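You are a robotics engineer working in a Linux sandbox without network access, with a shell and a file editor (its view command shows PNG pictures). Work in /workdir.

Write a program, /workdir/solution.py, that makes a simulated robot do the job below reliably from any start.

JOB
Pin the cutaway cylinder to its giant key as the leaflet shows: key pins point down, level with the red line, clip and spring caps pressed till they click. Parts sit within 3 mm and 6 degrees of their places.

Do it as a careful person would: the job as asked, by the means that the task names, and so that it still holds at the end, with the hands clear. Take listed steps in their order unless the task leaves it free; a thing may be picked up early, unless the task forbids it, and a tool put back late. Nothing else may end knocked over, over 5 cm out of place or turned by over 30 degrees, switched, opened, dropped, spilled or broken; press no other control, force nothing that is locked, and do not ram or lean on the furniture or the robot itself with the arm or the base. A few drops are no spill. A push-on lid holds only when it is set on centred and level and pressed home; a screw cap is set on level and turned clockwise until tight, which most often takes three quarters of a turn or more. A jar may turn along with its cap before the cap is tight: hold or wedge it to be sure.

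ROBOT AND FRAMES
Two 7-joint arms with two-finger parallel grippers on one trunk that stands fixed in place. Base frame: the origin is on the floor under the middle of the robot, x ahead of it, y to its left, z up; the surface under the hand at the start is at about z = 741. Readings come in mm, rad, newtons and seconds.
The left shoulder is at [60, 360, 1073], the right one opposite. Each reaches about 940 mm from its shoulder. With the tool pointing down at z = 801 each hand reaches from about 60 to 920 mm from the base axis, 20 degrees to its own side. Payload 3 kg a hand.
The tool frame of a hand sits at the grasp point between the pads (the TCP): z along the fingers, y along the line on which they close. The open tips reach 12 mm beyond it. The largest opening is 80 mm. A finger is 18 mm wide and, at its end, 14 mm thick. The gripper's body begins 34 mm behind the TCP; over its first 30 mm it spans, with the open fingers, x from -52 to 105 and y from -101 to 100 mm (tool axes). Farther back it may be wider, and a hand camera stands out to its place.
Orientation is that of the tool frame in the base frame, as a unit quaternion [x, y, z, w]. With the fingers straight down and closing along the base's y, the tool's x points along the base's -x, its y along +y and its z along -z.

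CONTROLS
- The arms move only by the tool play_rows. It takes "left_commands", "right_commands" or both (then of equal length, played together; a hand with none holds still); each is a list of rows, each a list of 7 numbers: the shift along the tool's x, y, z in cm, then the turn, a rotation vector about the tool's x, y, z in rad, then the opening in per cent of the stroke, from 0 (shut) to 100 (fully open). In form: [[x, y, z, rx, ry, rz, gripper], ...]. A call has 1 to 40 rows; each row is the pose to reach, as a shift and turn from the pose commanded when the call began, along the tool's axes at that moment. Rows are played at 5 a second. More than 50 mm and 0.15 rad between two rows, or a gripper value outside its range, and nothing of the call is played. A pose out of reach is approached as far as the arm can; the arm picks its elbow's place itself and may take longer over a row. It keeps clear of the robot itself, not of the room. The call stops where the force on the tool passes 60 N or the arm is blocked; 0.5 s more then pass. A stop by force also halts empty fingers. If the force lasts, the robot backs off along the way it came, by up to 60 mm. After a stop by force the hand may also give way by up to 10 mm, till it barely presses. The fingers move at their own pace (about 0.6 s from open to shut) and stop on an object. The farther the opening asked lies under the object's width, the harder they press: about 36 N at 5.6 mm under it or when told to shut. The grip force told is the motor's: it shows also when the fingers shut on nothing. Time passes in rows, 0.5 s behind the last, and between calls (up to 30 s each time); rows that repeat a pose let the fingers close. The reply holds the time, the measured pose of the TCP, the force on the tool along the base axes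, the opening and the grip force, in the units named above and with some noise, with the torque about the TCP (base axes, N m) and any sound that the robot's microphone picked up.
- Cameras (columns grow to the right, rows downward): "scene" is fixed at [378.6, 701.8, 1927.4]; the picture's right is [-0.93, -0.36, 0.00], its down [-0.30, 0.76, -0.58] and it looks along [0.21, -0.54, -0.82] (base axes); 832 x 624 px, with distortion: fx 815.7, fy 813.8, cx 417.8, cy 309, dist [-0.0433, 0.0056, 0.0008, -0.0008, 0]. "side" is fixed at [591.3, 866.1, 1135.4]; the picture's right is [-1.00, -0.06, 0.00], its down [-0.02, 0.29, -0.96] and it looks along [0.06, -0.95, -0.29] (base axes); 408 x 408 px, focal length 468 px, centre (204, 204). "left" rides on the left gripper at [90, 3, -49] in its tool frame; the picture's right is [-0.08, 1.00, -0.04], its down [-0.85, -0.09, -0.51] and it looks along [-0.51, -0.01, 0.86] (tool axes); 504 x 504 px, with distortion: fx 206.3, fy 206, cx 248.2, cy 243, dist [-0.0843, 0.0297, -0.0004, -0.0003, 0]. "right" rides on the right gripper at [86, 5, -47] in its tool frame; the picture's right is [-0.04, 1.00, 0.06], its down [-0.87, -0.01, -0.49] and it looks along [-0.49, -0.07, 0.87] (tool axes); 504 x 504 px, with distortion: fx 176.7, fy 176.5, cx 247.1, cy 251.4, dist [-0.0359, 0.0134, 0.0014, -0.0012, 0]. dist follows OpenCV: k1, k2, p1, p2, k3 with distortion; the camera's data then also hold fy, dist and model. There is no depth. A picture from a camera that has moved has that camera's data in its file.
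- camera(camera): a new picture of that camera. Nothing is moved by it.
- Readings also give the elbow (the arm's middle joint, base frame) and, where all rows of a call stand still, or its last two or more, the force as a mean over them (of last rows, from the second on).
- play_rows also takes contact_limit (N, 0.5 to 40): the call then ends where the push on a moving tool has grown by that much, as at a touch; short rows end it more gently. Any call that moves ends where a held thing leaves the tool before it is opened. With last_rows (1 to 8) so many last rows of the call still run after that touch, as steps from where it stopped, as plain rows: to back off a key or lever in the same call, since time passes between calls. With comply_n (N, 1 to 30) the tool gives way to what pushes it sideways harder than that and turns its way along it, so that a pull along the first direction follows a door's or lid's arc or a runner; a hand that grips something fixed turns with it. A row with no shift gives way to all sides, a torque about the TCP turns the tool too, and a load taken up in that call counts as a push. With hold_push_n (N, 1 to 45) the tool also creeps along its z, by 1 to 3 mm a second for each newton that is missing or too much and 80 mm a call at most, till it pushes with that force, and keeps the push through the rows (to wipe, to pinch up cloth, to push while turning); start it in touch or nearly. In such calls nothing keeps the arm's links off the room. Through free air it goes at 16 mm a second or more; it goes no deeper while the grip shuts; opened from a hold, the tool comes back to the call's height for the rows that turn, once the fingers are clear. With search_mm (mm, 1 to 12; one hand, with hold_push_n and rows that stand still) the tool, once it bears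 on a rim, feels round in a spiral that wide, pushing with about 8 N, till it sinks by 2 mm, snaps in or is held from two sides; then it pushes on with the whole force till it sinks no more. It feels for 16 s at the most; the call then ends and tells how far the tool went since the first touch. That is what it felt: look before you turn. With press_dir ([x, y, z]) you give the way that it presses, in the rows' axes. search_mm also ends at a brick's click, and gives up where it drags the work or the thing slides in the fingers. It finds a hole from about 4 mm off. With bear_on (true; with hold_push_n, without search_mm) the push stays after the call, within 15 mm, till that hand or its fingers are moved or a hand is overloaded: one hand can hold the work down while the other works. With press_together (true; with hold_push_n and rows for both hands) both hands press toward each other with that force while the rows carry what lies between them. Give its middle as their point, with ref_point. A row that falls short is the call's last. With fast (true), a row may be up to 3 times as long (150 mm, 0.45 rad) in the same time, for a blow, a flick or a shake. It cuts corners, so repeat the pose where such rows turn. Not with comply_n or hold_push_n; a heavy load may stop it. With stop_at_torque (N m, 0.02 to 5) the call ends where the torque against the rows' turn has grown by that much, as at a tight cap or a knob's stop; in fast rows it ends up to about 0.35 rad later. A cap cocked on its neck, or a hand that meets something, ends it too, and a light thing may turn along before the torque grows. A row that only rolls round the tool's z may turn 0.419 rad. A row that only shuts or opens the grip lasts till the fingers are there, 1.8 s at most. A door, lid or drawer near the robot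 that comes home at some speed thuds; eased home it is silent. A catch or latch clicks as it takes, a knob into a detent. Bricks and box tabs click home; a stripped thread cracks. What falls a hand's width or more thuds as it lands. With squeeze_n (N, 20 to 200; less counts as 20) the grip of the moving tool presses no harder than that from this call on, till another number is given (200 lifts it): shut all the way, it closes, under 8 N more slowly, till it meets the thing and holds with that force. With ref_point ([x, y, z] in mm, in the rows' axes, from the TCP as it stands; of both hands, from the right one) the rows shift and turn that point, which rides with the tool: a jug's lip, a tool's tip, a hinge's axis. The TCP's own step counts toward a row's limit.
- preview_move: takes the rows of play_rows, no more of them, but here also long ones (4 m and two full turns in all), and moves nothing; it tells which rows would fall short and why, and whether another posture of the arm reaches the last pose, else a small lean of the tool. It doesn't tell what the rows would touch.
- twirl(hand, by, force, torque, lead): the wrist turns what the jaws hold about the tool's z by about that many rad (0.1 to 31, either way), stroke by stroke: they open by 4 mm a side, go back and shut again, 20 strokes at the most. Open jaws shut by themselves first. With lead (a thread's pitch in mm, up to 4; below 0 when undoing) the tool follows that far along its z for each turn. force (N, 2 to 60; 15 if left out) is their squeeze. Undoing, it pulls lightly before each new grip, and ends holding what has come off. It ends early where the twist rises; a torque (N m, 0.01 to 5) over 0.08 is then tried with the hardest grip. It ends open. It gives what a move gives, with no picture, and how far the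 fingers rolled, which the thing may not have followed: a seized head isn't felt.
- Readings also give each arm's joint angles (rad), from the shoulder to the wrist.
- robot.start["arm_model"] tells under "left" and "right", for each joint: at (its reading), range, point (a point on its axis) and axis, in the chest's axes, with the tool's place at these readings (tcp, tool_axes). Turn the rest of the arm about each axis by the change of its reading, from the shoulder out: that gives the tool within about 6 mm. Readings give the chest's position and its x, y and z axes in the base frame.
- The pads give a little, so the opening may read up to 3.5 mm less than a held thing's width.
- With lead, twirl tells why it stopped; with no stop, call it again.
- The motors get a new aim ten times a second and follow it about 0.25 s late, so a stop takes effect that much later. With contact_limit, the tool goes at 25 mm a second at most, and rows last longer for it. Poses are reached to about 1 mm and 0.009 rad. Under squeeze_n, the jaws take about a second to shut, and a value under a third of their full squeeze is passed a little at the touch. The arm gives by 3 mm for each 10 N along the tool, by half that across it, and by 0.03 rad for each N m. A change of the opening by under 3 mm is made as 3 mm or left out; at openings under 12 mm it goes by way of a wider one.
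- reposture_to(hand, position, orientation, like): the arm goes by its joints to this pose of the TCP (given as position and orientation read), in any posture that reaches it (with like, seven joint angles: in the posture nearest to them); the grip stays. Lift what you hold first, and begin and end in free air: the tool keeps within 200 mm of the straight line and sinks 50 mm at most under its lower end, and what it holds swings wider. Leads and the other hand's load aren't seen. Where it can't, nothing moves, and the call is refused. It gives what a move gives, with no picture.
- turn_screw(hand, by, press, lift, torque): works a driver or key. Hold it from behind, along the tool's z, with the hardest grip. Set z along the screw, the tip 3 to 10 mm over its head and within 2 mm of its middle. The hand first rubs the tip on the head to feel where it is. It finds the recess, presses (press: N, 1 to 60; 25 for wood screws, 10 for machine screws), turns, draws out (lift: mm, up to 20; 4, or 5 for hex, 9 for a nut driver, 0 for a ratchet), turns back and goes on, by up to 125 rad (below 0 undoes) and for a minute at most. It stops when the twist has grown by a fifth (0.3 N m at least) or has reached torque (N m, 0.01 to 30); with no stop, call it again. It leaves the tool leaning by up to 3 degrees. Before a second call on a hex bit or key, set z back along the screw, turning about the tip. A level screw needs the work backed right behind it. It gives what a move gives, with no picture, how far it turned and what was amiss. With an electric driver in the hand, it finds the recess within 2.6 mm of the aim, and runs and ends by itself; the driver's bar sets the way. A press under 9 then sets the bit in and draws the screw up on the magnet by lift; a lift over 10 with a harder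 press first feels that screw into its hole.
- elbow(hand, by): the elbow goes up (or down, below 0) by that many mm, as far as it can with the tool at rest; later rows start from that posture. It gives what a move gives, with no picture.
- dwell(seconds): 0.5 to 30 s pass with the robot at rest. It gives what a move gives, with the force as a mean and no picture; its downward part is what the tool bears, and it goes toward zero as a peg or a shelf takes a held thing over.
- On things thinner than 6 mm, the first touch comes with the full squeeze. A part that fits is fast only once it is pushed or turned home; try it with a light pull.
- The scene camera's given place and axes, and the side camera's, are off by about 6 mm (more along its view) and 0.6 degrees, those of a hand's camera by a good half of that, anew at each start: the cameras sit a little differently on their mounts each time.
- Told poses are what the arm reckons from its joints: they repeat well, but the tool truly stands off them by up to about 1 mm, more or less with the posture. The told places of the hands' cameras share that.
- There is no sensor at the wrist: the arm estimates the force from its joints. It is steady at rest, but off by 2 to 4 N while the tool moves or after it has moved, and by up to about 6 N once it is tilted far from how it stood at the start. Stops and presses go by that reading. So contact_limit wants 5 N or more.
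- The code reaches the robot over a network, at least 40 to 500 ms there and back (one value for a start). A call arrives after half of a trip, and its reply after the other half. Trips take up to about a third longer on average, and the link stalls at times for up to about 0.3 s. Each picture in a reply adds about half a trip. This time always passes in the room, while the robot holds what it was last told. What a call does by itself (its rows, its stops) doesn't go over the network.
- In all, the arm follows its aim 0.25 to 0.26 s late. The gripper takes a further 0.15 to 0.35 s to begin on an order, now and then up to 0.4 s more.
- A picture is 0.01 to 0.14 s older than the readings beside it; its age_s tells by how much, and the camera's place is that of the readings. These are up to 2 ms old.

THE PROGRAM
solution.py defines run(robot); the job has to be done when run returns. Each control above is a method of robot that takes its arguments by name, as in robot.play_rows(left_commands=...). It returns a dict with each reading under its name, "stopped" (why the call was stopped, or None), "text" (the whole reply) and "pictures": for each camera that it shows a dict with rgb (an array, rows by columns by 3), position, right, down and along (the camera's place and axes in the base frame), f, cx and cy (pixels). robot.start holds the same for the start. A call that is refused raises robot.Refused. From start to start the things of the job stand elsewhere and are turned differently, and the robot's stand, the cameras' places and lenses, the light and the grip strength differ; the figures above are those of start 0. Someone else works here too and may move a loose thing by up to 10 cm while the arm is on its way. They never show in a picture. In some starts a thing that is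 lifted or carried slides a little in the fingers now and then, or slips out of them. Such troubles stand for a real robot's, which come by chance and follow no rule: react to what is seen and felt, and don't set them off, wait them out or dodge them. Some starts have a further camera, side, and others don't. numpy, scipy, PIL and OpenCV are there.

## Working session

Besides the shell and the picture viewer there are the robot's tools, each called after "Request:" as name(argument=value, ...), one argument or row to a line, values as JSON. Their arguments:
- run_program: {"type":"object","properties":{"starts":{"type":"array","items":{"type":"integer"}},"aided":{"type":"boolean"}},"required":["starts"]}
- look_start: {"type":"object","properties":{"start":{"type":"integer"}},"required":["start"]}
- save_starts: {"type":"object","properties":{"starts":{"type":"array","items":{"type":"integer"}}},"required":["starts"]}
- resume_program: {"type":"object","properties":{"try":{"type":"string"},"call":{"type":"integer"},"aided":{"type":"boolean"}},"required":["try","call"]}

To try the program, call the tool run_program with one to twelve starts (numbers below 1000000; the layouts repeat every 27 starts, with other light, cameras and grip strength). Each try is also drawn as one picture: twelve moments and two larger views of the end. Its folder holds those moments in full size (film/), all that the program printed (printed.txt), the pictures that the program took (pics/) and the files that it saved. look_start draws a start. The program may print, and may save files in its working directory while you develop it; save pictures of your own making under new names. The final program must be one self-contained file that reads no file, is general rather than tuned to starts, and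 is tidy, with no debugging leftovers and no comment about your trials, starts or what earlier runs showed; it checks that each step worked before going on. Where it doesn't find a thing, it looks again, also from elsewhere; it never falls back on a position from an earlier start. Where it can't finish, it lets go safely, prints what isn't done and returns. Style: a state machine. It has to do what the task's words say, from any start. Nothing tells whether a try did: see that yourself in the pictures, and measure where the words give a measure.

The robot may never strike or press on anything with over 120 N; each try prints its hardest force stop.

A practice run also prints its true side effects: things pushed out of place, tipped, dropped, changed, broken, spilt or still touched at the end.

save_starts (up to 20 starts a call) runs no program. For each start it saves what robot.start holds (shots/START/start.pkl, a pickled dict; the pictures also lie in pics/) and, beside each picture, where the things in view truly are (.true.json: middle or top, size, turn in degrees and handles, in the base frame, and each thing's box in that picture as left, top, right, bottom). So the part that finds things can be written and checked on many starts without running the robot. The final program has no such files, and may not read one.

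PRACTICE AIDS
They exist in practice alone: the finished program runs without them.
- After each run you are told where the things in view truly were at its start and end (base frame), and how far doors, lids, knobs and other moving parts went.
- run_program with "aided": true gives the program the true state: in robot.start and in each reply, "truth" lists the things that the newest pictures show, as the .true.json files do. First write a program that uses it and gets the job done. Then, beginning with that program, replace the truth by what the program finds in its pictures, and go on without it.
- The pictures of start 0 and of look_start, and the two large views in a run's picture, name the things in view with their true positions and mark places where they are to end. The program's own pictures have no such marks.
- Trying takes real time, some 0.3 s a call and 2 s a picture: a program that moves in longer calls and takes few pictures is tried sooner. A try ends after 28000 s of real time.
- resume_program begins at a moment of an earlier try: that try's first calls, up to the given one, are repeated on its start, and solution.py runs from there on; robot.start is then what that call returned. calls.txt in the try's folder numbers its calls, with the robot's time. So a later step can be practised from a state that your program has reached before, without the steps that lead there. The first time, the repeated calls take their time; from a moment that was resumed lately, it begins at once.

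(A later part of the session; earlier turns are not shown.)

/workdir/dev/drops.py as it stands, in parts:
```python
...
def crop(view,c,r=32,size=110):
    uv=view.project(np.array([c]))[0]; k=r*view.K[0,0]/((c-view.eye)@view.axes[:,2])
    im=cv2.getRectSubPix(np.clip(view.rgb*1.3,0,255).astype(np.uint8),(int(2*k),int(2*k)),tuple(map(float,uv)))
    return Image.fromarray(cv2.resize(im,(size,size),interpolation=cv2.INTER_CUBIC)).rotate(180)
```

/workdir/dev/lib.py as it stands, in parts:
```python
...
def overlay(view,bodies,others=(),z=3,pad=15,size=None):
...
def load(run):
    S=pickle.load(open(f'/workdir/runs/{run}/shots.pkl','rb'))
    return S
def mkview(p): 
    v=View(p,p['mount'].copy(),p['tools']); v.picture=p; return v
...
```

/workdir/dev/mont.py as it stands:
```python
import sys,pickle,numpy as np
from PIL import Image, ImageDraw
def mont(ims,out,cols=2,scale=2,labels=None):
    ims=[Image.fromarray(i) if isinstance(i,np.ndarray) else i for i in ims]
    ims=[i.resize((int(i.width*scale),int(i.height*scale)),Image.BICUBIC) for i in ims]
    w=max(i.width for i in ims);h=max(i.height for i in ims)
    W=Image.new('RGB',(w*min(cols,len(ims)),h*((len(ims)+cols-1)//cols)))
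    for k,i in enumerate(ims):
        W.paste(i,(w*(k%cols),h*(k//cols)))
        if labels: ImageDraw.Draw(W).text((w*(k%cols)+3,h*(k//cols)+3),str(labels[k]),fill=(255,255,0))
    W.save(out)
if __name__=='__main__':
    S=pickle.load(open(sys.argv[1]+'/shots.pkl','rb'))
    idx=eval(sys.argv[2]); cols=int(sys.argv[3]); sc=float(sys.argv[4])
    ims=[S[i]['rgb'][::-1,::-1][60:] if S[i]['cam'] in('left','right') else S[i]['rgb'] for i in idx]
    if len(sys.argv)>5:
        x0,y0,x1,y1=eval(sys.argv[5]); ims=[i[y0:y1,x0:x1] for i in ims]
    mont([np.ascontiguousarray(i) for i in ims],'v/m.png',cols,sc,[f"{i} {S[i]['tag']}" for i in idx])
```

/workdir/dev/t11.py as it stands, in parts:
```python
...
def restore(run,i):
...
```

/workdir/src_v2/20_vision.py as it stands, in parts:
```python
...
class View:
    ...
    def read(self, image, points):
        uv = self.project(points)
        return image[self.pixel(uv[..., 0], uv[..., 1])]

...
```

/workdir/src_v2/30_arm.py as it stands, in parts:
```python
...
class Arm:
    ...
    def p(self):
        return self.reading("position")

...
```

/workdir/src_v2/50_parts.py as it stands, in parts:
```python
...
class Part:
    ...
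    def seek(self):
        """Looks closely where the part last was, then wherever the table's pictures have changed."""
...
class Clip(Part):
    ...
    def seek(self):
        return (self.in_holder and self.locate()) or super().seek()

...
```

Request:
run_program(
  starts=[130,131,132,133,134,135,136,137,138,139,140,141],
)

```text
start 130: the program ran to its end; ended at 977 s after 538 calls; force stops 0; side effects: none; picture: runs/029_start130/film.png
truly, at the start (base frame, mm): giant key middle [664.0, -305.0, 776.0], turned -93.0 degrees; red key pin middle [792.0, 118.0, 758.0], turned -93.0 degrees; driver pin middle [802.0, 293.0, 756.0], turned -93.0 degrees; green key pin middle [826.0, -361.0, 764.0], turned -93.0 degrees; driver pin middle [800.0, 249.0, 756.0], turned -93.0 degrees; blue key pin middle [833.0, -230.0, 760.0], turned -93.0 degrees; driver pin middle [797.0, 205.0, 756.0], turned -93.0 degrees; purple key pin middle [710.0, 166.0, 766.0], turned -93.0 degrees; driver pin middle [715.0, 254.0, 756.0], turned -93.0 degrees; yellow key pin middle [795.0, 162.0, 762.0], turned -93.0 degrees; driver pin middle [708.0, 123.0, 756.0], turned -93.0 degrees; spring cap middle [717.0, 298.0, 762.0], turned -93.0 degrees; spring cap middle [831.0, -273.0, 762.0], turned -93.0 degrees; spring cap middle [828.0, -317.0, 762.0], turned -93.0 degrees; spring cap middle [712.0, 210.0, 762.0], turned -93.0 degrees; spring cap middle [823.0, -405.0, 762.0], turned -93.0 degrees
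truly, at the end (base frame, mm): giant key middle [757.0, -74.0, 789.0], turned -93.0 degrees; red key pin middle [761.0, 9.0, 813.0], turned 169.0 degrees; driver pin middle [755.0, -90.0, 838.0], turned -148.0 degrees; green key pin middle [760.0, -16.0, 807.0], turned -36.0 degrees; driver pin middle [757.0, -65.0, 838.0], turned -154.0 degrees; blue key pin middle [759.0, -41.0, 811.0], turned -13.0 degrees; driver pin middle [759.0, -40.0, 838.0], turned -152.0 degrees; purple key pin middle [757.0, -65.0, 805.0], turned -152.0 degrees; driver pin middle [760.0, -17.0, 838.0], turned -121.0 degrees; yellow key pin middle [755.0, -90.0, 809.0], turned -152.0 degrees; driver pin middle [761.0, 8.0, 838.0], turned -149.0 degrees; spring cap middle [760.0, -16.0, 867.0], turned -153.0 degrees; spring cap middle [759.0, -41.0, 867.0], turned -33.0 degrees; spring cap middle [757.0, -66.0, 867.0], turned -34.0 degrees; spring cap middle [761.0, 9.0, 867.0], turned -153.0 degrees; spring cap middle [756.0, -90.0, 867.0], turned -38.0 degrees

start 131: the program ran to its end; ended at 979 s after 546 calls; force stops 0; side effects: none; picture: runs/029_start131/film.png
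truly, at the start (base frame, mm): giant key middle [648.0, -311.0, 778.0], turned -95.0 degrees; red key pin middle [794.0, 152.0, 760.0], turned -95.0 degrees; driver pin middle [809.0, -371.0, 758.0], turned -95.0 degrees; green key pin middle [705.0, 117.0, 765.0], turned -95.0 degrees; driver pin middle [716.0, 244.0, 758.0], turned -95.0 degrees; blue key pin middle [805.0, 279.0, 762.0], turned -95.0 degrees; driver pin middle [797.0, 194.0, 758.0], turned -95.0 degrees; purple key pin middle [713.0, 202.0, 767.0], turned -95.0 degrees; driver pin middle [790.0, 110.0, 758.0], turned -95.0 degrees; yellow key pin middle [801.0, 237.0, 764.0], turned -95.0 degrees; driver pin middle [816.0, -286.0, 758.0], turned -95.0 degrees; spring cap middle [820.0, -244.0, 763.0], turned -95.0 degrees; spring cap middle [709.0, 159.0, 763.0], turned -95.0 degrees; spring cap middle [812.0, -329.0, 763.0], turned -95.0 degrees; spring cap middle [720.0, 287.0, 763.0], turned -95.0 degrees; spring cap middle [805.0, -414.0, 763.0], turned -95.0 degrees
truly, at the end (base frame, mm): giant key middle [749.0, -83.0, 790.0], turned -95.0 degrees; red key pin middle [755.0, -2.0, 814.0], turned -154.0 degrees; driver pin middle [748.0, -98.0, 838.0], turned -39.0 degrees; green key pin middle [753.0, -26.0, 808.0], turned -153.0 degrees; driver pin middle [755.0, -3.0, 837.0], turned -121.0 degrees; blue key pin middle [751.0, -51.0, 812.0], turned -151.0 degrees; driver pin middle [751.0, -51.0, 837.0], turned -155.0 degrees; purple key pin middle [749.0, -75.0, 806.0], turned -154.0 degrees; driver pin middle [753.0, -26.0, 838.0], turned 165.0 degrees; yellow key pin middle [747.0, -99.0, 810.0], turned -155.0 degrees; driver pin middle [750.0, -75.0, 838.0], turned -38.0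 degrees; spring cap middle [751.0, -50.0, 866.0], turned -34.0 degrees; spring cap middle [755.0, -3.0, 866.0], turned -151.0 degrees; spring cap middle [749.0, -74.0, 866.0], turned -36.0 degrees; spring cap middle [753.0, -27.0, 866.0], turned -152.0 degrees; spring cap middle [747.0, -98.0, 866.0], turned -37.0 degrees

start 132: the program ran to its end; ended at 985 s after 537 calls; force stops 0; side effects: none; picture: runs/029_start132/film.png
truly, at the start (base frame, mm): giant key middle [661.0, -299.0, 780.0], turned -94.0 degrees; red key pin middle [721.0, 260.0, 761.0], turned -94.0 degrees; driver pin middle [809.0, 298.0, 760.0], turned -94.0 degrees; green key pin middle [712.0, 128.0, 767.0], turned -94.0 degrees; driver pin middle [806.0, 254.0, 760.0], turned -94.0 degrees; blue key pin middle [724.0, 304.0, 763.0], turned -94.0 degrees; driver pin middle [803.0, 210.0, 760.0], turned -94.0 degrees; purple key pin middle [718.0, 216.0, 769.0], turned -94.0 degrees; driver pin middle [800.0, 166.0, 760.0], turned -94.0 degrees; yellow key pin middle [715.0, 172.0, 765.0], turned -94.0 degrees; driver pin middle [796.0, 122.0, 760.0], turned -94.0 degrees; spring cap middle [832.0, -225.0, 765.0], turned -94.0 degrees; spring cap middle [829.0, -269.0, 765.0], turned -94.0 degrees; spring cap middle [826.0, -313.0, 765.0], turned -94.0 degrees; spring cap middle [822.0, -357.0, 765.0], turned -94.0 degrees; spring cap middle [819.0, -401.0, 765.0], turned -94.0 degrees
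truly, at the end (base frame, mm): giant key middle [758.0, -69.0, 793.0], turned -94.0 degrees; red key pin middle [763.0, 13.0, 817.0], turned -152.0 degrees; driver pin middle [756.0, -85.0, 842.0], turned -148.0 degrees; green key pin middle [761.0, -11.0, 811.0], turned -150.0 degrees; driver pin middle [759.0, -60.0, 842.0], turned -148.0 degrees; blue key pin middle [760.0, -36.0, 815.0], turned -152.0 degrees; driver pin middle [760.0, -36.0, 842.0], turned -151.0 degrees; purple key pin middle [758.0, -60.0, 809.0], turned -155.0 degrees; driver pin middle [762.0, -11.0, 842.0], turned -153.0 degrees; yellow key pin middle [757.0, -85.0, 813.0], turned -151.0 degrees; driver pin middle [763.0, 13.0, 842.0], turned 169.0 degrees; spring cap middle [764.0, 14.0, 871.0], turned -34.0 degrees; spring cap middle [762.0, -11.0, 871.0], turned -37.0 degrees; spring cap middle [760.0, -36.0, 871.0], turned -40.0 degrees; spring cap middle [758.0, -60.0, 871.0], turned -34.0 degrees; spring cap middle [757.0, -85.0, 871.0], turned -38.0 degrees

start 133: the program ran to its end; ended at 1036 s after 535 calls; force stops 0; side effects: none; picture: runs/029_start133/film.png
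truly, at the start (base frame, mm): giant key middle [678.0, -203.0, 784.0], turned -87.0 degrees; red key pin middle [845.0, -242.0, 766.0], turned -87.0 degrees; driver pin middle [679.0, 228.0, 764.0], turned -87.0 degrees; green key pin middle [675.0, 314.0, 772.0], turned -87.0 degrees; driver pin middle [758.0, 361.0, 764.0], turned -87.0 degrees; blue key pin middle [673.0, 357.0, 768.0], turned -87.0 degrees; driver pin middle [763.0, 232.0, 764.0], turned -87.0 degrees; purple key pin middle [671.0, 401.0, 774.0], turned -87.0 degrees; driver pin middle [762.0, 275.0, 764.0], turned -87.0 degrees; yellow key pin middle [756.0, 404.0, 770.0], turned -87.0 degrees; driver pin middle [843.0, -199.0, 764.0], turned -87.0 degrees; spring cap middle [839.0, -112.0, 770.0], turned -87.0 degrees; spring cap middle [841.0, -155.0, 770.0], turned -87.0 degrees; spring cap middle [760.0, 318.0, 770.0], turned -87.0 degrees; spring cap middle [677.0, 271.0, 770.0], turned -87.0 degrees; spring cap middle [847.0, -285.0, 770.0], turned -87.0 degrees
truly, at the end (base frame, mm): giant key middle [748.0, 36.0, 797.0], turned -88.0 degrees; red key pin middle [743.0, 118.0, 821.0], turned -29.0 degrees; driver pin middle [744.0, 118.0, 845.0], turned -112.0 degrees; green key pin middle [745.0, 94.0, 815.0], turned -148.0 degrees; driver pin middle [747.0, 45.0, 845.0], turned -114.0 degrees; blue key pin middle [746.0, 69.0, 819.0], turned -119.0 degrees; driver pin middle [745.0, 94.0, 845.0], turned 177.0 degrees; purple key pin middle [747.0, 45.0, 813.0], turned -136.0 degrees; driver pin middle [746.0, 69.0, 845.0], turned -114.0 degrees; yellow key pin middle [748.0, 20.0, 817.0], turned -147.0 degrees; driver pin middle [748.0, 21.0, 845.0], turned -33.0 degrees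; spring cap middle [746.0, 69.0, 874.0], turned -25.0 degrees; spring cap middle [747.0, 45.0, 874.0], turned -31.0 degrees; spring cap middle [745.0, 94.0, 874.0], turned -144.0 degrees; spring cap middle [744.0, 118.0, 874.0], turned -143.0 degrees; spring cap middle [748.0, 21.0, 874.0], turned -33.0 degrees

start 134: the program ran to its end; ended at 902 s after 520 calls; force stops 0; side effects: none; picture: runs/029_start134/film.png
truly, at the start (base frame, mm): giant key middle [667.0, -231.0, 767.0], turned -90.0 degrees; red key pin middle [685.0, 242.0, 748.0], turned -90.0 degrees; driver pin middle [832.0, -322.0, 746.0], turned -90.0 degrees; green key pin middle [685.0, 197.0, 754.0], turned -90.0 degrees; driver pin middle [770.0, 332.0, 746.0], turned -90.0 degrees; blue key pin middle [685.0, 332.0, 750.0], turned -90.0 degrees; driver pin middle [770.0, 287.0, 746.0], turned -90.0 degrees; purple key pin middle [685.0, 287.0, 756.0], turned -90.0 degrees; driver pin middle [770.0, 242.0, 746.0], turned -90.0 degrees; yellow key pin middle [770.0, 377.0, 752.0], turned -90.0 degrees; driver pin middle [770.0, 198.0, 746.0], turned -90.0 degrees; spring cap middle [831.0, -143.0, 752.0], turned -90.0 degrees; spring cap middle [832.0, -188.0, 752.0], turned -90.0 degrees; spring cap middle [832.0, -233.0, 752.0], turned -90.0 degrees; spring cap middle [832.0, -277.0, 752.0], turned -90.0 degrees; spring cap middle [685.0, 376.0, 752.0], turned -90.0 degrees
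truly, at the end (base frame, mm): giant key middle [746.0, 5.0, 781.0], turned -90.0 degrees; red key pin middle [745.0, 89.0, 805.0], turned -146.0 degrees; driver pin middle [746.0, -12.0, 830.0], turned -35.0 degrees; green key pin middle [746.0, 64.0, 799.0], turned -146.0 degrees; driver pin middle [746.0, 14.0, 830.0], turned -149.0 degrees; blue key pin middle [746.0, 39.0, 803.0], turned -135.0 degrees; driver pin middle [746.0, 39.0, 830.0], turned -149.0 degrees; purple key pin middle [746.0, 13.0, 797.0], turned -150.0 degrees; driver pin middle [745.0, 65.0, 830.0], turned -142.0 degrees; yellow key pin middle [746.0, -11.0, 801.0], turned -153.0 degrees; driver pin middle [746.0, 89.0, 830.0], turned 169.0 degrees; spring cap middle [746.0, 64.0, 860.0], turned -30.0 degrees; spring cap middle [746.0, 39.0, 860.0], turned -29.0 degrees; spring cap middle [746.0, 14.0, 860.0], turned -30.0 degrees; spring cap middle [746.0, -12.0, 860.0], turned -31.0 degrees; spring cap middle [746.0, 90.0, 860.0], turned -151.0 degrees

start 135: the program ran to its end; ended at 1217 s after 592 calls; force stops 0; side effects: none; picture: runs/029_start135/film.png
truly, at the start (base frame, mm): giant key middle [660.0, -253.0, 776.0], turned -91.0 degrees; red key pin middle [693.0, 307.0, 758.0], turned -91.0 degrees; driver pin middle [826.0, -216.0, 756.0], turned -91.0 degrees; green key pin middle [694.0, 351.0, 763.0], turned -91.0 degrees; driver pin middle [775.0, 175.0, 756.0], turned -91.0 degrees; blue key pin middle [777.0, 262.0, 760.0], turned -91.0 degrees; driver pin middle [827.0, -173.0, 756.0], turned -91.0 degrees; purple key pin middle [692.0, 264.0, 765.0], turned -91.0 degrees; driver pin middle [776.0, 218.0, 756.0], turned -91.0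 degrees; yellow key pin middle [824.0, -303.0, 762.0], turned -91.0 degrees; driver pin middle [825.0, -260.0, 756.0], turned -91.0 degrees; spring cap middle [690.0, 177.0, 761.0], turned -91.0 degrees; spring cap middle [779.0, 349.0, 761.0], turned -91.0 degrees; spring cap middle [778.0, 305.0, 761.0], turned -91.0 degrees; spring cap middle [691.0, 220.0, 761.0], turned -91.0 degrees; spring cap middle [823.0, -347.0, 761.0], turned -91.0 degrees
truly, at the end (base frame, mm): giant key middle [746.0, -19.0, 789.0], turned -91.0 degrees; red key pin middle [748.0, 64.0, 813.0], turned -172.0 degrees; driver pin middle [747.0, -10.0, 837.0], turned -31.0 degrees; green key pin middle [747.0, 39.0, 807.0], turned -151.0 degrees; driver pin middle [748.0, 64.0, 837.0], turned 158.0 degrees; blue key pin middle [746.0, 14.0, 811.0], turned -152.0 degrees; driver pin middle [747.0, 14.0, 837.0], turned -37.0 degrees; purple key pin middle [746.0, -10.0, 805.0], turned -147.0 degrees; driver pin middle [747.0, 39.0, 837.0], turned -148.0 degrees; yellow key pin middle [745.0, -35.0, 809.0], turned -45.0 degrees; driver pin middle [745.0, -35.0, 837.0], turned -30.0 degrees; spring cap middle [748.0, 64.0, 866.0], turned -149.0 degrees; spring cap middle [746.0, -10.0, 866.0], turned -151.0 degrees; spring cap middle [747.0, 14.0, 866.0], turned -151.0 degrees; spring cap middle [747.0, 39.0, 866.0], turned -151.0 degrees; spring cap middle [746.0, -35.0, 866.0], turned -10.0 degrees

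start 136: the program ran to its end; ended at 949 s after 524 calls; force stops 0; side effects: none; picture: runs/029_start136/film.png
truly, at the start (base frame, mm): giant key middle [671.0, -296.0, 773.0], turned -95.0 degrees; red key pin middle [733.0, 173.0, 754.0], turned -95.0 degrees; driver pin middle [745.0, 307.0, 752.0], turned -95.0 degrees; green key pin middle [729.0, 128.0, 760.0], turned -95.0 degrees; driver pin middle [830.0, 300.0, 752.0], turned -95.0 degrees; blue key pin middle [826.0, 255.0, 756.0], turned -95.0 degrees; driver pin middle [822.0, 210.0, 752.0], turned -95.0 degrees; purple key pin middle [737.0, 218.0, 762.0], turned -95.0 degrees; driver pin middle [843.0, -223.0, 752.0], turned -95.0 degrees; yellow key pin middle [818.0, 165.0, 758.0], turned -95.0 degrees; driver pin middle [814.0, 120.0, 752.0], turned -95.0 degrees; spring cap middle [741.0, 263.0, 758.0], turned -95.0 degrees; spring cap middle [839.0, -268.0, 758.0], turned -95.0 degrees; spring cap middle [835.0, -313.0, 758.0], turned -95.0 degrees; spring cap middle [831.0, -358.0, 758.0], turned -95.0 degrees; spring cap middle [827.0, -403.0, 758.0], turned -95.0 degrees
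truly, at the end (base frame, mm): giant key middle [772.0, -69.0, 786.0], turned -95.0 degrees; red key pin middle [780.0, 16.0, 811.0], turned -155.0 degrees; driver pin middle [779.0, 16.0, 836.0], turned -122.0 degrees; green key pin middle [777.0, -10.0, 805.0], turned -153.0 degrees; driver pin middle [773.0, -60.0, 836.0], turned -155.0 degrees; blue key pin middle [775.0, -35.0, 809.0], turned -153.0 degrees; driver pin middle [775.0, -34.0, 836.0], turned -149.0 degrees; purple key pin middle [773.0, -60.0, 803.0], turned -153.0 degrees; driver pin middle [770.0, -86.0, 836.0], turned -37.0 degrees; yellow key pin middle [771.0, -86.0, 807.0], turned -153.0 degrees; driver pin middle [777.0, -9.0, 836.0], turned -107.0 degrees; spring cap middle [779.0, 16.0, 866.0], turned -151.0 degrees; spring cap middle [777.0, -9.0, 866.0], turned -41.0 degrees; spring cap middle [775.0, -35.0, 866.0], turned -35.0 degrees; spring cap middle [773.0, -60.0, 866.0], turned -36.0 degrees; spring cap middle [770.0, -85.0, 866.0], turned -35.0 degrees

start 137: the program ran to its end; ended at 938 s after 530 calls; force stops 0; side effects: none; picture: runs/029_start137/film.png
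truly, at the start (base frame, mm): giant key middle [657.0, -284.0, 777.0], turned -92.0 degrees; red key pin middle [776.0, 143.0, 759.0], turned -92.0 degrees; driver pin middle [782.0, 315.0, 757.0], turned -92.0 degrees; green key pin middle [820.0, -336.0, 764.0], turned -92.0 degrees; driver pin middle [821.0, -293.0, 757.0], turned -92.0 degrees; blue key pin middle [779.0, 229.0, 761.0], turned -92.0 degrees; driver pin middle [819.0, -379.0, 757.0], turned -92.0 degrees; purple key pin middle [691.0, 146.0, 766.0], turned -92.0 degrees; driver pin middle [696.0, 275.0, 757.0], turned -92.0 degrees; yellow key pin middle [824.0, -207.0, 762.0], turned -92.0 degrees; driver pin middle [693.0, 189.0, 757.0], turned -92.0 degrees; spring cap middle [823.0, -250.0, 762.0], turned -92.0 degrees; spring cap middle [778.0, 186.0, 762.0], turned -92.0 degrees; spring cap middle [697.0, 318.0, 762.0], turned -92.0 degrees; spring cap middle [694.0, 232.0, 762.0], turned -92.0 degrees; spring cap middle [781.0, 272.0, 762.0], turned -92.0 degrees
truly, at the end (base frame, mm): giant key middle [745.0, -51.0, 790.0], turned -92.0 degrees; red key pin middle [748.0, 31.0, 813.0], turned 174.0 degrees; driver pin middle [745.0, -18.0, 837.0], turned -115.0 degrees; green key pin middle [747.0, 7.0, 807.0], turned -38.0 degrees; driver pin middle [745.0, -42.0, 837.0], turned -35.0 degrees; blue key pin middle [746.0, -18.0, 811.0], turned -171.0 degrees; driver pin middle [744.0, -67.0, 837.0], turned -38.0 degrees; purple key pin middle [745.0, -42.0, 805.0], turned -151.0 degrees; driver pin middle [747.0, 7.0, 837.0], turned -120.0 degrees; yellow key pin middle [744.0, -67.0, 809.0], turned -36.0 degrees; driver pin middle [748.0, 30.0, 837.0], turned -118.0 degrees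; spring cap middle [744.0, -67.0, 866.0], turned -34.0 degrees; spring cap middle [746.0, -18.0, 866.0], turned -149.0 degrees; spring cap middle [747.0, 6.0, 866.0], turned -152.0 degrees; spring cap middle [747.0, 31.0, 866.0], turned -170.0 degrees; spring cap middle [745.0, -42.0, 866.0], turned -145.0 degrees

start 138: the program ran to its end; ended at 962 s after 531 calls; force stops 0; side effects: none; picture: runs/029_start138/film.png
truly, at the start (base frame, mm): giant key middle [683.0, -277.0, 774.0], turned -94.0 degrees; red key pin middle [741.0, 326.0, 755.0], turned -94.0 degrees; driver pin middle [826.0, 320.0, 754.0], turned -94.0 degrees; green key pin middle [841.0, -379.0, 761.0], turned -94.0 degrees; driver pin middle [818.0, 188.0, 754.0], turned -94.0 degrees; blue key pin middle [815.0, 144.0, 757.0], turned -94.0 degrees; driver pin middle [821.0, 232.0, 754.0], turned -94.0 degrees; purple key pin middle [730.0, 149.0, 763.0], turned -94.0 degrees; driver pin middle [733.0, 193.0, 754.0], turned -94.0 degrees; yellow key pin middle [844.0, -335.0, 759.0], turned -94.0 degrees; driver pin middle [823.0, 276.0, 754.0], turned -94.0 degrees; spring cap middle [853.0, -203.0, 759.0], turned -94.0 degrees; spring cap middle [850.0, -247.0, 759.0], turned -94.0 degrees; spring cap middle [847.0, -291.0, 759.0], turned -94.0 degrees; spring cap middle [736.0, 238.0, 759.0], turned -94.0 degrees; spring cap middle [739.0, 282.0, 759.0], turned -94.0 degrees
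truly, at the end (base frame, mm): giant key middle [778.0, -47.0, 787.0], turned -94.0 degrees; red key pin middle [782.0, 36.0, 811.0], turned -144.0 degrees; driver pin middle [776.0, -63.0, 836.0], turned -152.0 degrees; green key pin middle [782.0, 11.0, 805.0], turned -40.0 degrees; driver pin middle [781.0, 11.0, 836.0], turned -146.0 degrees; blue key pin middle [779.0, -14.0, 809.0], turned 174.0 degrees; driver pin middle [779.0, -14.0, 836.0], turned -149.0 degrees; purple key pin middle [778.0, -39.0, 803.0], turned -153.0 degrees; driver pin middle [783.0, 36.0, 836.0], turned -121.0 degrees; yellow key pin middle [776.0, -63.0, 807.0], turned -19.0 degrees; driver pin middle [778.0, -39.0, 836.0], turned -148.0 degrees; spring cap middle [780.0, -14.0, 866.0], turned -40.0 degrees; spring cap middle [778.0, -39.0, 866.0], turned -34.0 degrees; spring cap middle [776.0, -64.0, 866.0], turned -39.0 degrees; spring cap middle [783.0, 36.0, 866.0], turned -154.0 degrees; spring cap middle [781.0, 11.0, 866.0], turned -153.0 degrees

start 139: the program ran to its end; ended at 199 s after 118 calls; force stops 0; side effects: none; picture: runs/029_start139/film.png
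truly, at the start (base frame, mm): giant key middle [689.0, -214.0, 775.0], turned -86.0 degrees; red key pin middle [860.0, -291.0, 757.0], turned -86.0 degrees; driver pin middle [760.0, 266.0, 755.0], turned -86.0 degrees; green key pin middle [763.0, 223.0, 763.0], turned -86.0 degrees; driver pin middle [754.0, 351.0, 755.0], turned -86.0 degrees; blue key pin middle [666.0, 388.0, 759.0], turned -86.0 degrees; driver pin middle [757.0, 309.0, 755.0], turned -86.0 degrees; purple key pin middle [854.0, -206.0, 765.0], turned -86.0 degrees; driver pin middle [675.0, 260.0, 755.0], turned -86.0 degrees; yellow key pin middle [669.0, 345.0, 761.0], turned -86.0 degrees; driver pin middle [848.0, -121.0, 755.0], turned -86.0 degrees; spring cap middle [672.0, 303.0, 761.0], turned -86.0 degrees; spring cap middle [851.0, -163.0, 761.0], turned -86.0 degrees; spring cap middle [678.0, 217.0, 761.0], turned -86.0 degrees; spring cap middle [857.0, -248.0, 761.0], turned -86.0 degrees; spring cap middle [751.0, 394.0, 761.0], turned -86.0 degrees
truly, at the end (base frame, mm): giant key middle [762.0, -130.0, 762.0], turned -86.0 degrees; red key pin middle [860.0, -291.0, 757.0], turned -86.0 degrees; driver pin middle [760.0, 266.0, 755.0], turned -86.0 degrees; green key pin middle [763.0, 223.0, 763.0], turned -86.0 degrees; driver pin middle [754.0, 351.0, 755.0], turned -86.0 degrees; blue key pin middle [666.0, 388.0, 759.0], turned -86.0 degrees; driver pin middle [757.0, 309.0, 755.0], turned -86.0 degrees; purple key pin middle [854.0, -206.0, 765.0], turned -86.0 degrees; driver pin middle [675.0, 260.0, 755.0], turned -86.0 degrees; yellow key pin middle [669.0, 345.0, 761.0], turned -86.0 degrees; driver pin middle [848.0, -121.0, 755.0], turned -86.0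 degrees; spring cap middle [672.0, 303.0, 761.0], turned -86.0 degrees; spring cap middle [851.0, -163.0, 761.0], turned -86.0 degrees; spring cap middle [678.0, 217.0, 761.0], turned -86.0 degrees; spring cap middle [857.0, -248.0, 761.0], turned -86.0 degrees; spring cap middle [751.0, 394.0, 761.0], turned -86.0 degrees

start 140: the program ran to its end; ended at 5200 s after 1644 calls; force stops 0; side effects: none; picture: runs/029_start140/film.png
truly, at the start (base frame, mm): giant key middle [680.0, -291.0, 767.0], turned -93.0 degrees; red key pin middle [806.0, 178.0, 749.0], turned -93.0 degrees; driver pin middle [812.0, 306.0, 748.0], turned -93.0 degrees; green key pin middle [727.0, 310.0, 755.0], turned -93.0 degrees; driver pin middle [810.0, 264.0, 748.0], turned -93.0 degrees; blue key pin middle [719.0, 139.0, 751.0], turned -93.0 degrees; driver pin middle [808.0, 221.0, 748.0], turned -93.0 degrees; purple key pin middle [723.0, 225.0, 757.0], turned -93.0 degrees; driver pin middle [842.0, -344.0, 748.0], turned -93.0 degrees; yellow key pin middle [725.0, 267.0, 753.0], turned -93.0 degrees; driver pin middle [804.0, 135.0, 748.0], turned -93.0 degrees; spring cap middle [848.0, -216.0, 753.0], turned -93.0 degrees; spring cap middle [846.0, -259.0, 753.0], turned -93.0 degrees; spring cap middle [844.0, -301.0, 753.0], turned -93.0 degrees; spring cap middle [721.0, 182.0, 753.0], turned -93.0 degrees; spring cap middle [840.0, -387.0, 753.0], turned -93.0 degrees
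truly, at the end (base frame, mm): giant key middle [771.0, -58.0, 780.0], turned -93.0 degrees; red key pin middle [773.0, 22.0, 804.0], turned -152.0 degrees; driver pin middle [814.0, 581.0, 739.0], turned 80.0 degrees; green key pin middle [773.0, -1.0, 798.0], turned -153.0 degrees; driver pin middle [771.0, -25.0, 828.0], turned -150.0 degrees; blue key pin middle [772.0, -26.0, 802.0], turned -150.0 degrees; driver pin middle [772.0, -2.0, 828.0], turned -149.0 degrees; purple key pin middle [771.0, -50.0, 796.0], turned -142.0 degrees; driver pin middle [769.0, -74.0, 828.0], turned -34.0 degrees; yellow key pin middle [769.0, -74.0, 800.0], turned -153.0 degrees; driver pin middle [773.0, 22.0, 828.0], turned 171.0 degrees; spring cap middle [848.0, -216.0, 753.0], turned -93.0 degrees; spring cap middle [846.0, -259.0, 753.0], turned -93.0 degrees; spring cap middle [844.0, -301.0, 753.0], turned -93.0 degrees; spring cap middle [721.0, 182.0, 753.0], turned -93.0 degrees; spring cap middle [840.0, -387.0, 753.0], turned -93.0 degrees

start 141: the program ran to its end; ended at 840 s after 381 calls; force stops 0; side effects: none; picture: runs/029_start141/film.png
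truly, at the start (base frame, mm): giant key middle [676.0, -299.0, 778.0], turned -93.0 degrees; red key pin middle [724.0, 173.0, 760.0], turned -93.0 degrees; driver pin middle [816.0, 296.0, 759.0], turned -93.0 degrees; green key pin middle [840.0, -312.0, 766.0], turned -93.0 degrees; driver pin middle [813.0, 253.0, 759.0], turned -93.0 degrees; blue key pin middle [845.0, -227.0, 762.0], turned -93.0 degrees; driver pin middle [811.0, 211.0, 759.0], turned -93.0 degrees; purple key pin middle [729.0, 258.0, 768.0], turned -93.0 degrees; driver pin middle [808.0, 168.0, 759.0], turned -93.0 degrees; yellow key pin middle [726.0, 216.0, 764.0], turned -93.0 degrees; driver pin middle [806.0, 126.0, 759.0], turned -93.0 degrees; spring cap middle [731.0, 301.0, 764.0], turned -93.0 degrees; spring cap middle [843.0, -269.0, 764.0], turned -93.0 degrees; spring cap middle [721.0, 131.0, 764.0], turned -93.0 degrees; spring cap middle [838.0, -354.0, 764.0], turned -93.0 degrees; spring cap middle [835.0, -397.0, 764.0], turned -93.0 degrees
truly, at the end (base frame, mm): giant key middle [770.0, -68.0, 791.0], turned -93.0 degrees; red key pin middle [774.0, 13.0, 814.0], turned -153.0 degrees; driver pin middle [816.0, 296.0, 759.0], turned -93.0 degrees; green key pin middle [773.0, -11.0, 809.0], turned -35.0 degrees; driver pin middle [813.0, 253.0, 759.0], turned -93.0 degrees; blue key pin middle [771.0, -36.0, 812.0], turned -36.0 degrees; driver pin middle [811.0, 211.0, 759.0], turned -93.0 degrees; purple key pin middle [770.0, -59.0, 807.0], turned -152.0 degrees; driver pin middle [808.0, 168.0, 759.0], turned -95.0 degrees; yellow key pin middle [769.0, -83.0, 810.0], turned -168.0 degrees; driver pin middle [882.0, 98.0, 750.0], turned 127.0 degrees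; spring cap middle [731.0, 301.0, 764.0], turned -93.0 degrees; spring cap middle [843.0, -269.0, 764.0], turned -93.0 degrees; spring cap middle [721.0, 131.0, 764.0], turned -93.0 degrees; spring cap middle [838.0, -354.0, 764.0], turned -93.0 degrees; spring cap middle [835.0, -397.0, 764.0], turned -93.0 degrees
```

```bash
cd /workdir; W=700 python3 dev/rec.py runs/029* | grep -B1 '^\*' | grep -v '^--'; awk '/===== key/{f=1} f' runs/029_start139/log.txt | tail -n +9 | cut -c1-200
```

```text
## runs/029_start135
* red l g0/3 ODD-left S:align SEEK@44 i(-59,288,24 z-0.9)0.17 i(-2,136,7 z-0.1)0.59 F:plan g-109/14 LAY_DOWN@53 SEEK@53 i(-147,26,6 z-0.1)0.62 g-206/-50 G0.88/0.82 e
## runs/029_start139
* key  ODD-left G0.47/0.49 ODD S:insert SEEK@34 F:seek
## runs/029_start140
* driver l g0/13 ODD-left S:align SEEK@72 i(26,334,15 z1.0)0.53 i(-62,292,21 z0.5)0.34 i(-57,334,21 z0.8)0.28 i(27,248,12 z0.9)0.32 i(27,205,12 z0.9)0.32 i(-79,-206,30 z1.0)0.41 i(-79,-226,16 z0.1)0.40 i(-84,-217,8 z0.2)0.39 i(-79,-272,15 z0.1)0.38 i(-79,-278,20 z-0.0)0.43 i(-77,-279,8 z-0.1)0.45 g0/13 ODD-left S:align SEEK@111 i(25,339,13 z0.3)0.32 i(-65,332,17 z0.1)0.33 i(-62,292,21 z0.5)0.34 i(-59,247,18 z0.8)0.31 i(-63,293,21 z0.9)0.27 i(-83,-216,8 z-0.2)0.48 i(-81,-216,7 z-0.1)0.47 i(-76,-222,6 z0.0)0.53 F:plan F:gather SEEK@141 i(-81,-242,7 z-0.1)0.42 i(-82,-215,7 z-0.1)0.39 i(-78,-225,14 z-0.0)0.40 i(-74,-220,8 z0.2)0.42 i(-78,-225,14 z-0.0)0.38 i(-77,-258,14 z0.1)0.38 i(-84,-228,6 z-0.0)0.41 i(
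## runs/029_start141
* driver l g35/5 ODD-left S:align SEEK@56 i(11,164,5 z0.0)0.25 i(96,147,12 z0.2)0.24 i(-83,-252,13 z-0.0)0.22 i(98,140,9 z0.1)0.31 i(-90,-226,18 z0.0)0.28 i(-84,-225,13 z0.3)0.23 i(-85,-226,17 z0.2)0.24 i(-76,-282,21 z0.3)0.21 i(-85,-218,7 z0.2)0.26 F:seek
  shot 31 right
key 0.59 0.82 [-79.93 -312.21 34.66] [0.06 -0.32 -0.12]
cuts red green blue purple yellow 0.56 0.64
  [153.7] r at [-80.52 -346.63 163.84] err [-0.47 -0.31 0.26] [-0.11 -0.09 -0.10] f [ 0.6 -1.  -0.9] w 26.5 
  [158.7] r at [-79.28 -346.11 63.54] err [0.73 0.29 0.02] [-0.13 -0.07 -0.18] f [ 0.1 -2.1  0.4] w 26.5 14
  [160.9] r at [-79.66 -345.88 37.94] err [0.33 0.49 -0.58] [-0.13 -0.07 -0.18] f [ 1.  -0.7  0.8] w 26.5 12
  [161.9] r at [-79.67 -345.98 38.14] err [0.33 0.39 -0.38] [-0.13 -0.07 -0.18] f [ 1.  -0.7  0.8] w 26.5 
  [163.7] r at [-79.57 -345.99 38.14] err [0.30 0.23 -0.23] [-0.14 -0.07 0.31] f [ 1.2 -0.1  1. ] w 4.5 
  [166.1] r at [-80.06 -345.76 76.84] err [-0.07 0.59 0.32] [0.14 -0.11 0.31] f [ 0.4 -1.  -2.1] w 4.5 15
  [168.4] r at [-0.43 -268.89 67.44] err [-0.48 0.69 0.43] [0.10 -0.16 0.09] f [ 0.3 -1.1 -1.3] w 4.5 
  [171.7] l at [-104.78 -99.83 115.41] err [0.21 0.18 0.41] [0.20 0.24 0.10] f [0.9 0.9 1.1] w 80.0  stopped in row 14 (right hand): the held thing left the tool; the commanded pose is now the measure
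ODD left [-104.78 -99.83 115.41] [0.21 0.18 0.41] stopped in row 14 (right hand): the held thing left the tool; the commanded pose is now the measured one
  shot 32 left
  shot 33 right
gauge 0.47 0.49 [0.57 0.10 0.07] [0.01 -0.01 -0.23] [-0.16 -0.00 0.00]
  [174.2] l at [-164.69 -76.06 218.31] err [-0.38 0.04 -0.80] [-0.04 -0.09 -0.07] f [1.  1.  0.8] w 80.0 
  [177.0] l at [-167.66 314.12 250.11] err [-0.30 0.30 1.00] [0.24 -0.06 -0.08] f [ 0.4  0.2 -0.9] w 80.0 
  [179.0] r at [4.72 -264.04 66.54] err [5.34 -8.70 14.02] [-0.52 -0.91 -0.35] f [  0.6 -14.6  21.5] w 0.0 
ODD right [4.72 -264.04 66.54] [5.34 -8.70 14.02]
SLIPPED insert  call 108
STATE review call 108 shot 34
FAILED review call 108 shot 34
STATE seek call 108 shot 34
  [181.0] r at [-0.34 -352.60 220.84] err [-0.32 -0.11 0.50] [0.04 -0.12 0.19] f [-0.3 -0.8 -0.1] w 0.0 
  [184.8] r at [-39.80 -229.57 160.14] err [0.17 0.45 0.14] [0.42 -0.02 -0.16] f [-0.9 -2.5  0.8] w 80.0 
  shot 34 right
  [186.5] r at [-109.79 -229.91 120.24] err [0.20 0.10 0.24] [0.04 -0.16 0.31] f [-0.8 -1.1  1.3] w 80.0 
  shot 35 right
  [189.5] r at [-20.84 -320.20 140.04] err [-0.82 -0.26 0.04] [-0.07 0.14 -0.10] f [ 0.5 -0.2 -1. ] w 80.0 
  shot 36 right
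key 0.31 0.44 [-0.56 -233.64 23.09] [-2.16 7.07 3.39]
FAILED seek call 115 shot 37
  [193.2] r at [-35.05 -345.78 221.04] err [-0.13 -0.44 0.70] [-0.10 0.01 -0.28] f [-0.7 -0.4 -1.1] w 80.0 
  [195.9] r at [-217.60 -405.06 250.44] err [0.40 0.10 0.10] [-0.10 -0.06 -0.13] f [-0.1  0.8 -0.5] w 80.0 
UNWOUND [-0.08 -0.12 0.08 2.53 0.02 0.47 -0.02] [560.10 -360.10 989.70] None
Not done: key, red key pin, purple key pin, yellow key pin, blue key pin, green key pin, driver pin, driver pin, driver pin, driver pin, driver pin, spring cap, spring cap, spring cap, spring cap, spr
```

```bash
cd /workdir; grep "inspect\|  shot" runs/029_start141/log.txt | tail -n +57 | head -16 | tr '\n' ' '; python3 - <<'EOF'
exec(open('/workdir/dev/lib.py').read())
ims=[]
S=load('029_start141')
for i in (65,66,67,68,69,70): ims.append(Image.fromarray(S[i]['rgb']).rotate(180).crop((70,70,434,434)))
S=load('029_start139')
for i in (34,35): ims.append(Image.fromarray(S[i]['rgb']).rotate(180).crop((70,70,434,434)))
mont(ims,'v/m.png',4,1,list('abcdefgh'))
EOF
```

```text
  shot 56 left   shot 57 left   shot 58 left inspect [25.01 162.65 14.88] 3 0.25 [10.71 163.53 5.41] [-0.61 -0.79 0.01]   shot 59 left   shot 60 left   shot 61 left   shot 62 left   shot 63 left   shot 64 left inspect [96.43 146.10 7.00] 3 0.24 [96.50 146.56 12.01] [-0.80 -0.55 0.23]   shot 65 right   shot 66 right   shot 67 right inspect [-105.20 -227.92 7.00] 3 0.22 [-83.20 -252.50 13.19] [-0.00 1.00 -0.00]   shot 68 left 
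```

View /workdir/v/m.png

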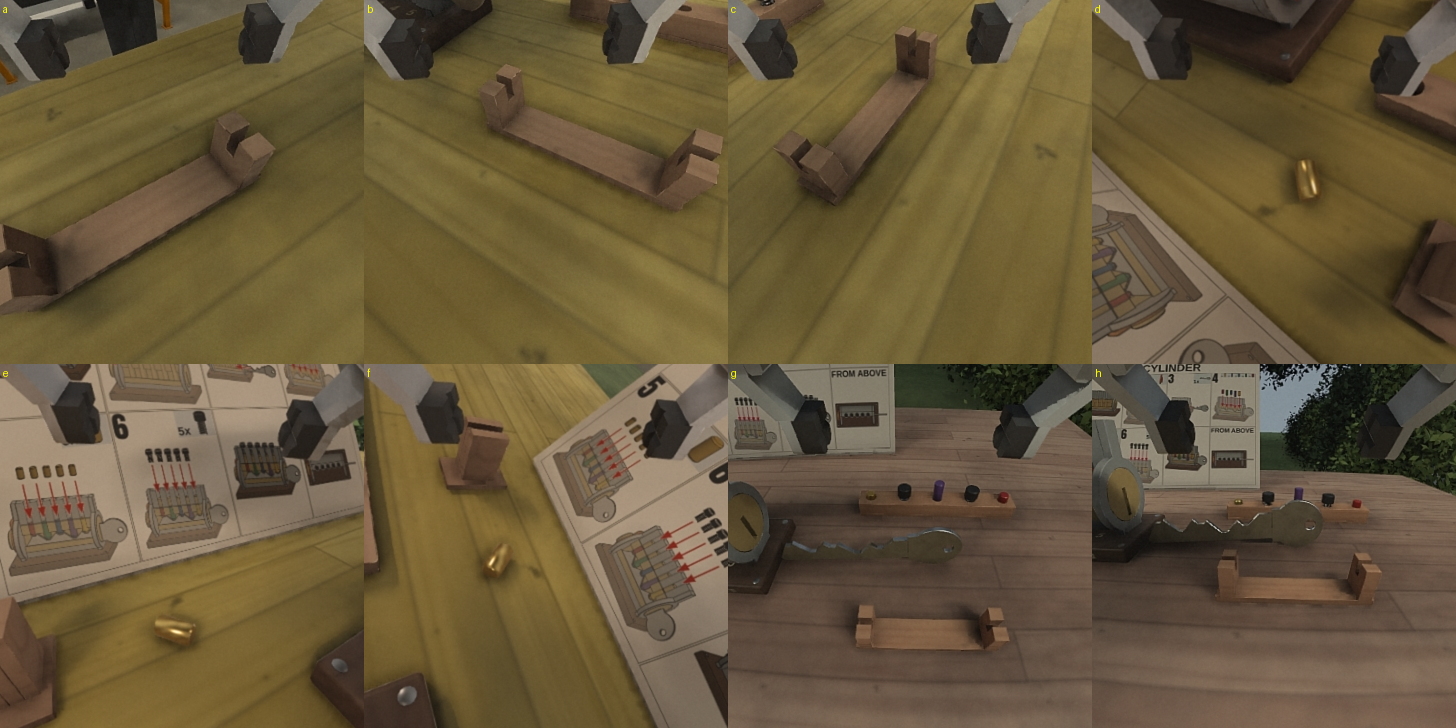

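```bash
cd /workdir; cat > dev/t22.py <<'EOF'
exec(open("/workdir/dev/t11.py").read().rsplit("if __"+"name",1)[0])
def note(l,v):
    if l=='key': print('   ',*[np.round(x,2) for x in v])
    return v
ims=[]
for d in ['runs/029_start139']+sorted(glob.glob('runs/023*')):
    S=load(d[5:]); I=[i for i,p in enumerate(S) if p['part'] and p['part']['kind']=='key' and 'seek' in p['tag']]
    for i in I[::3][:2]:
        b,q,S=restore(d[5:],i); q.cuts=('red','green','blue','purple','yellow'); q.cradle.p=S[i]['fix'][3][0] if 'fix' in S[i] else q.cradle.p
        it=itertools.cycle(S[i:i+3]); b.look=lambda a:mkview(next(it)); Arm.move=lambda *a,**k:True; Arm.unwind=Arm.move
        t=time.time(); print(d,i); print('   ',q.seek(),round(time.time()-t))
        ims.append(overlay(mkview(S[i+1]),[q.body],[],size=(390,200),pad=20))
mont(ims,'v/m.png',4,1,list('abcdefghijklmnop'))
EOF
python3 dev/t22.py
```

```text
runs/029_start139 34
    0.31 0.44 [  -0.56 -233.64   23.09] [-2.16  7.07  3.39]
    False 2
runs/023_start10 55
    0.57 0.81 [ -26.58 -246.     24.95] [-4.28 -0.24 -0.08]
    True 2
runs/023_start11 34
    0.71 0.84 [ -58.84 -273.54   25.81] [-4.34 -0.29 -0.7 ]
    True 2
runs/023_start11 37
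    0.7 0.84 [ -58.61 -273.92   24.85] [-4.29 -0.2  -0.65]
    True 2
runs/023_start13 49
    0.58 0.84 [ -11.11 -244.66   26.18] [-4.43 -0.35  0.04]
    True 2
runs/023_start15 40
    0.49 0.54 [  38.21 -311.47   16.89] [ -5.09 -43.42  -2.09]
    True 2
runs/023_start7 43
    0.61 0.79 [ -26.48 -244.96   24.22] [-4.59 -0.28 -0.75]
    True 2
```

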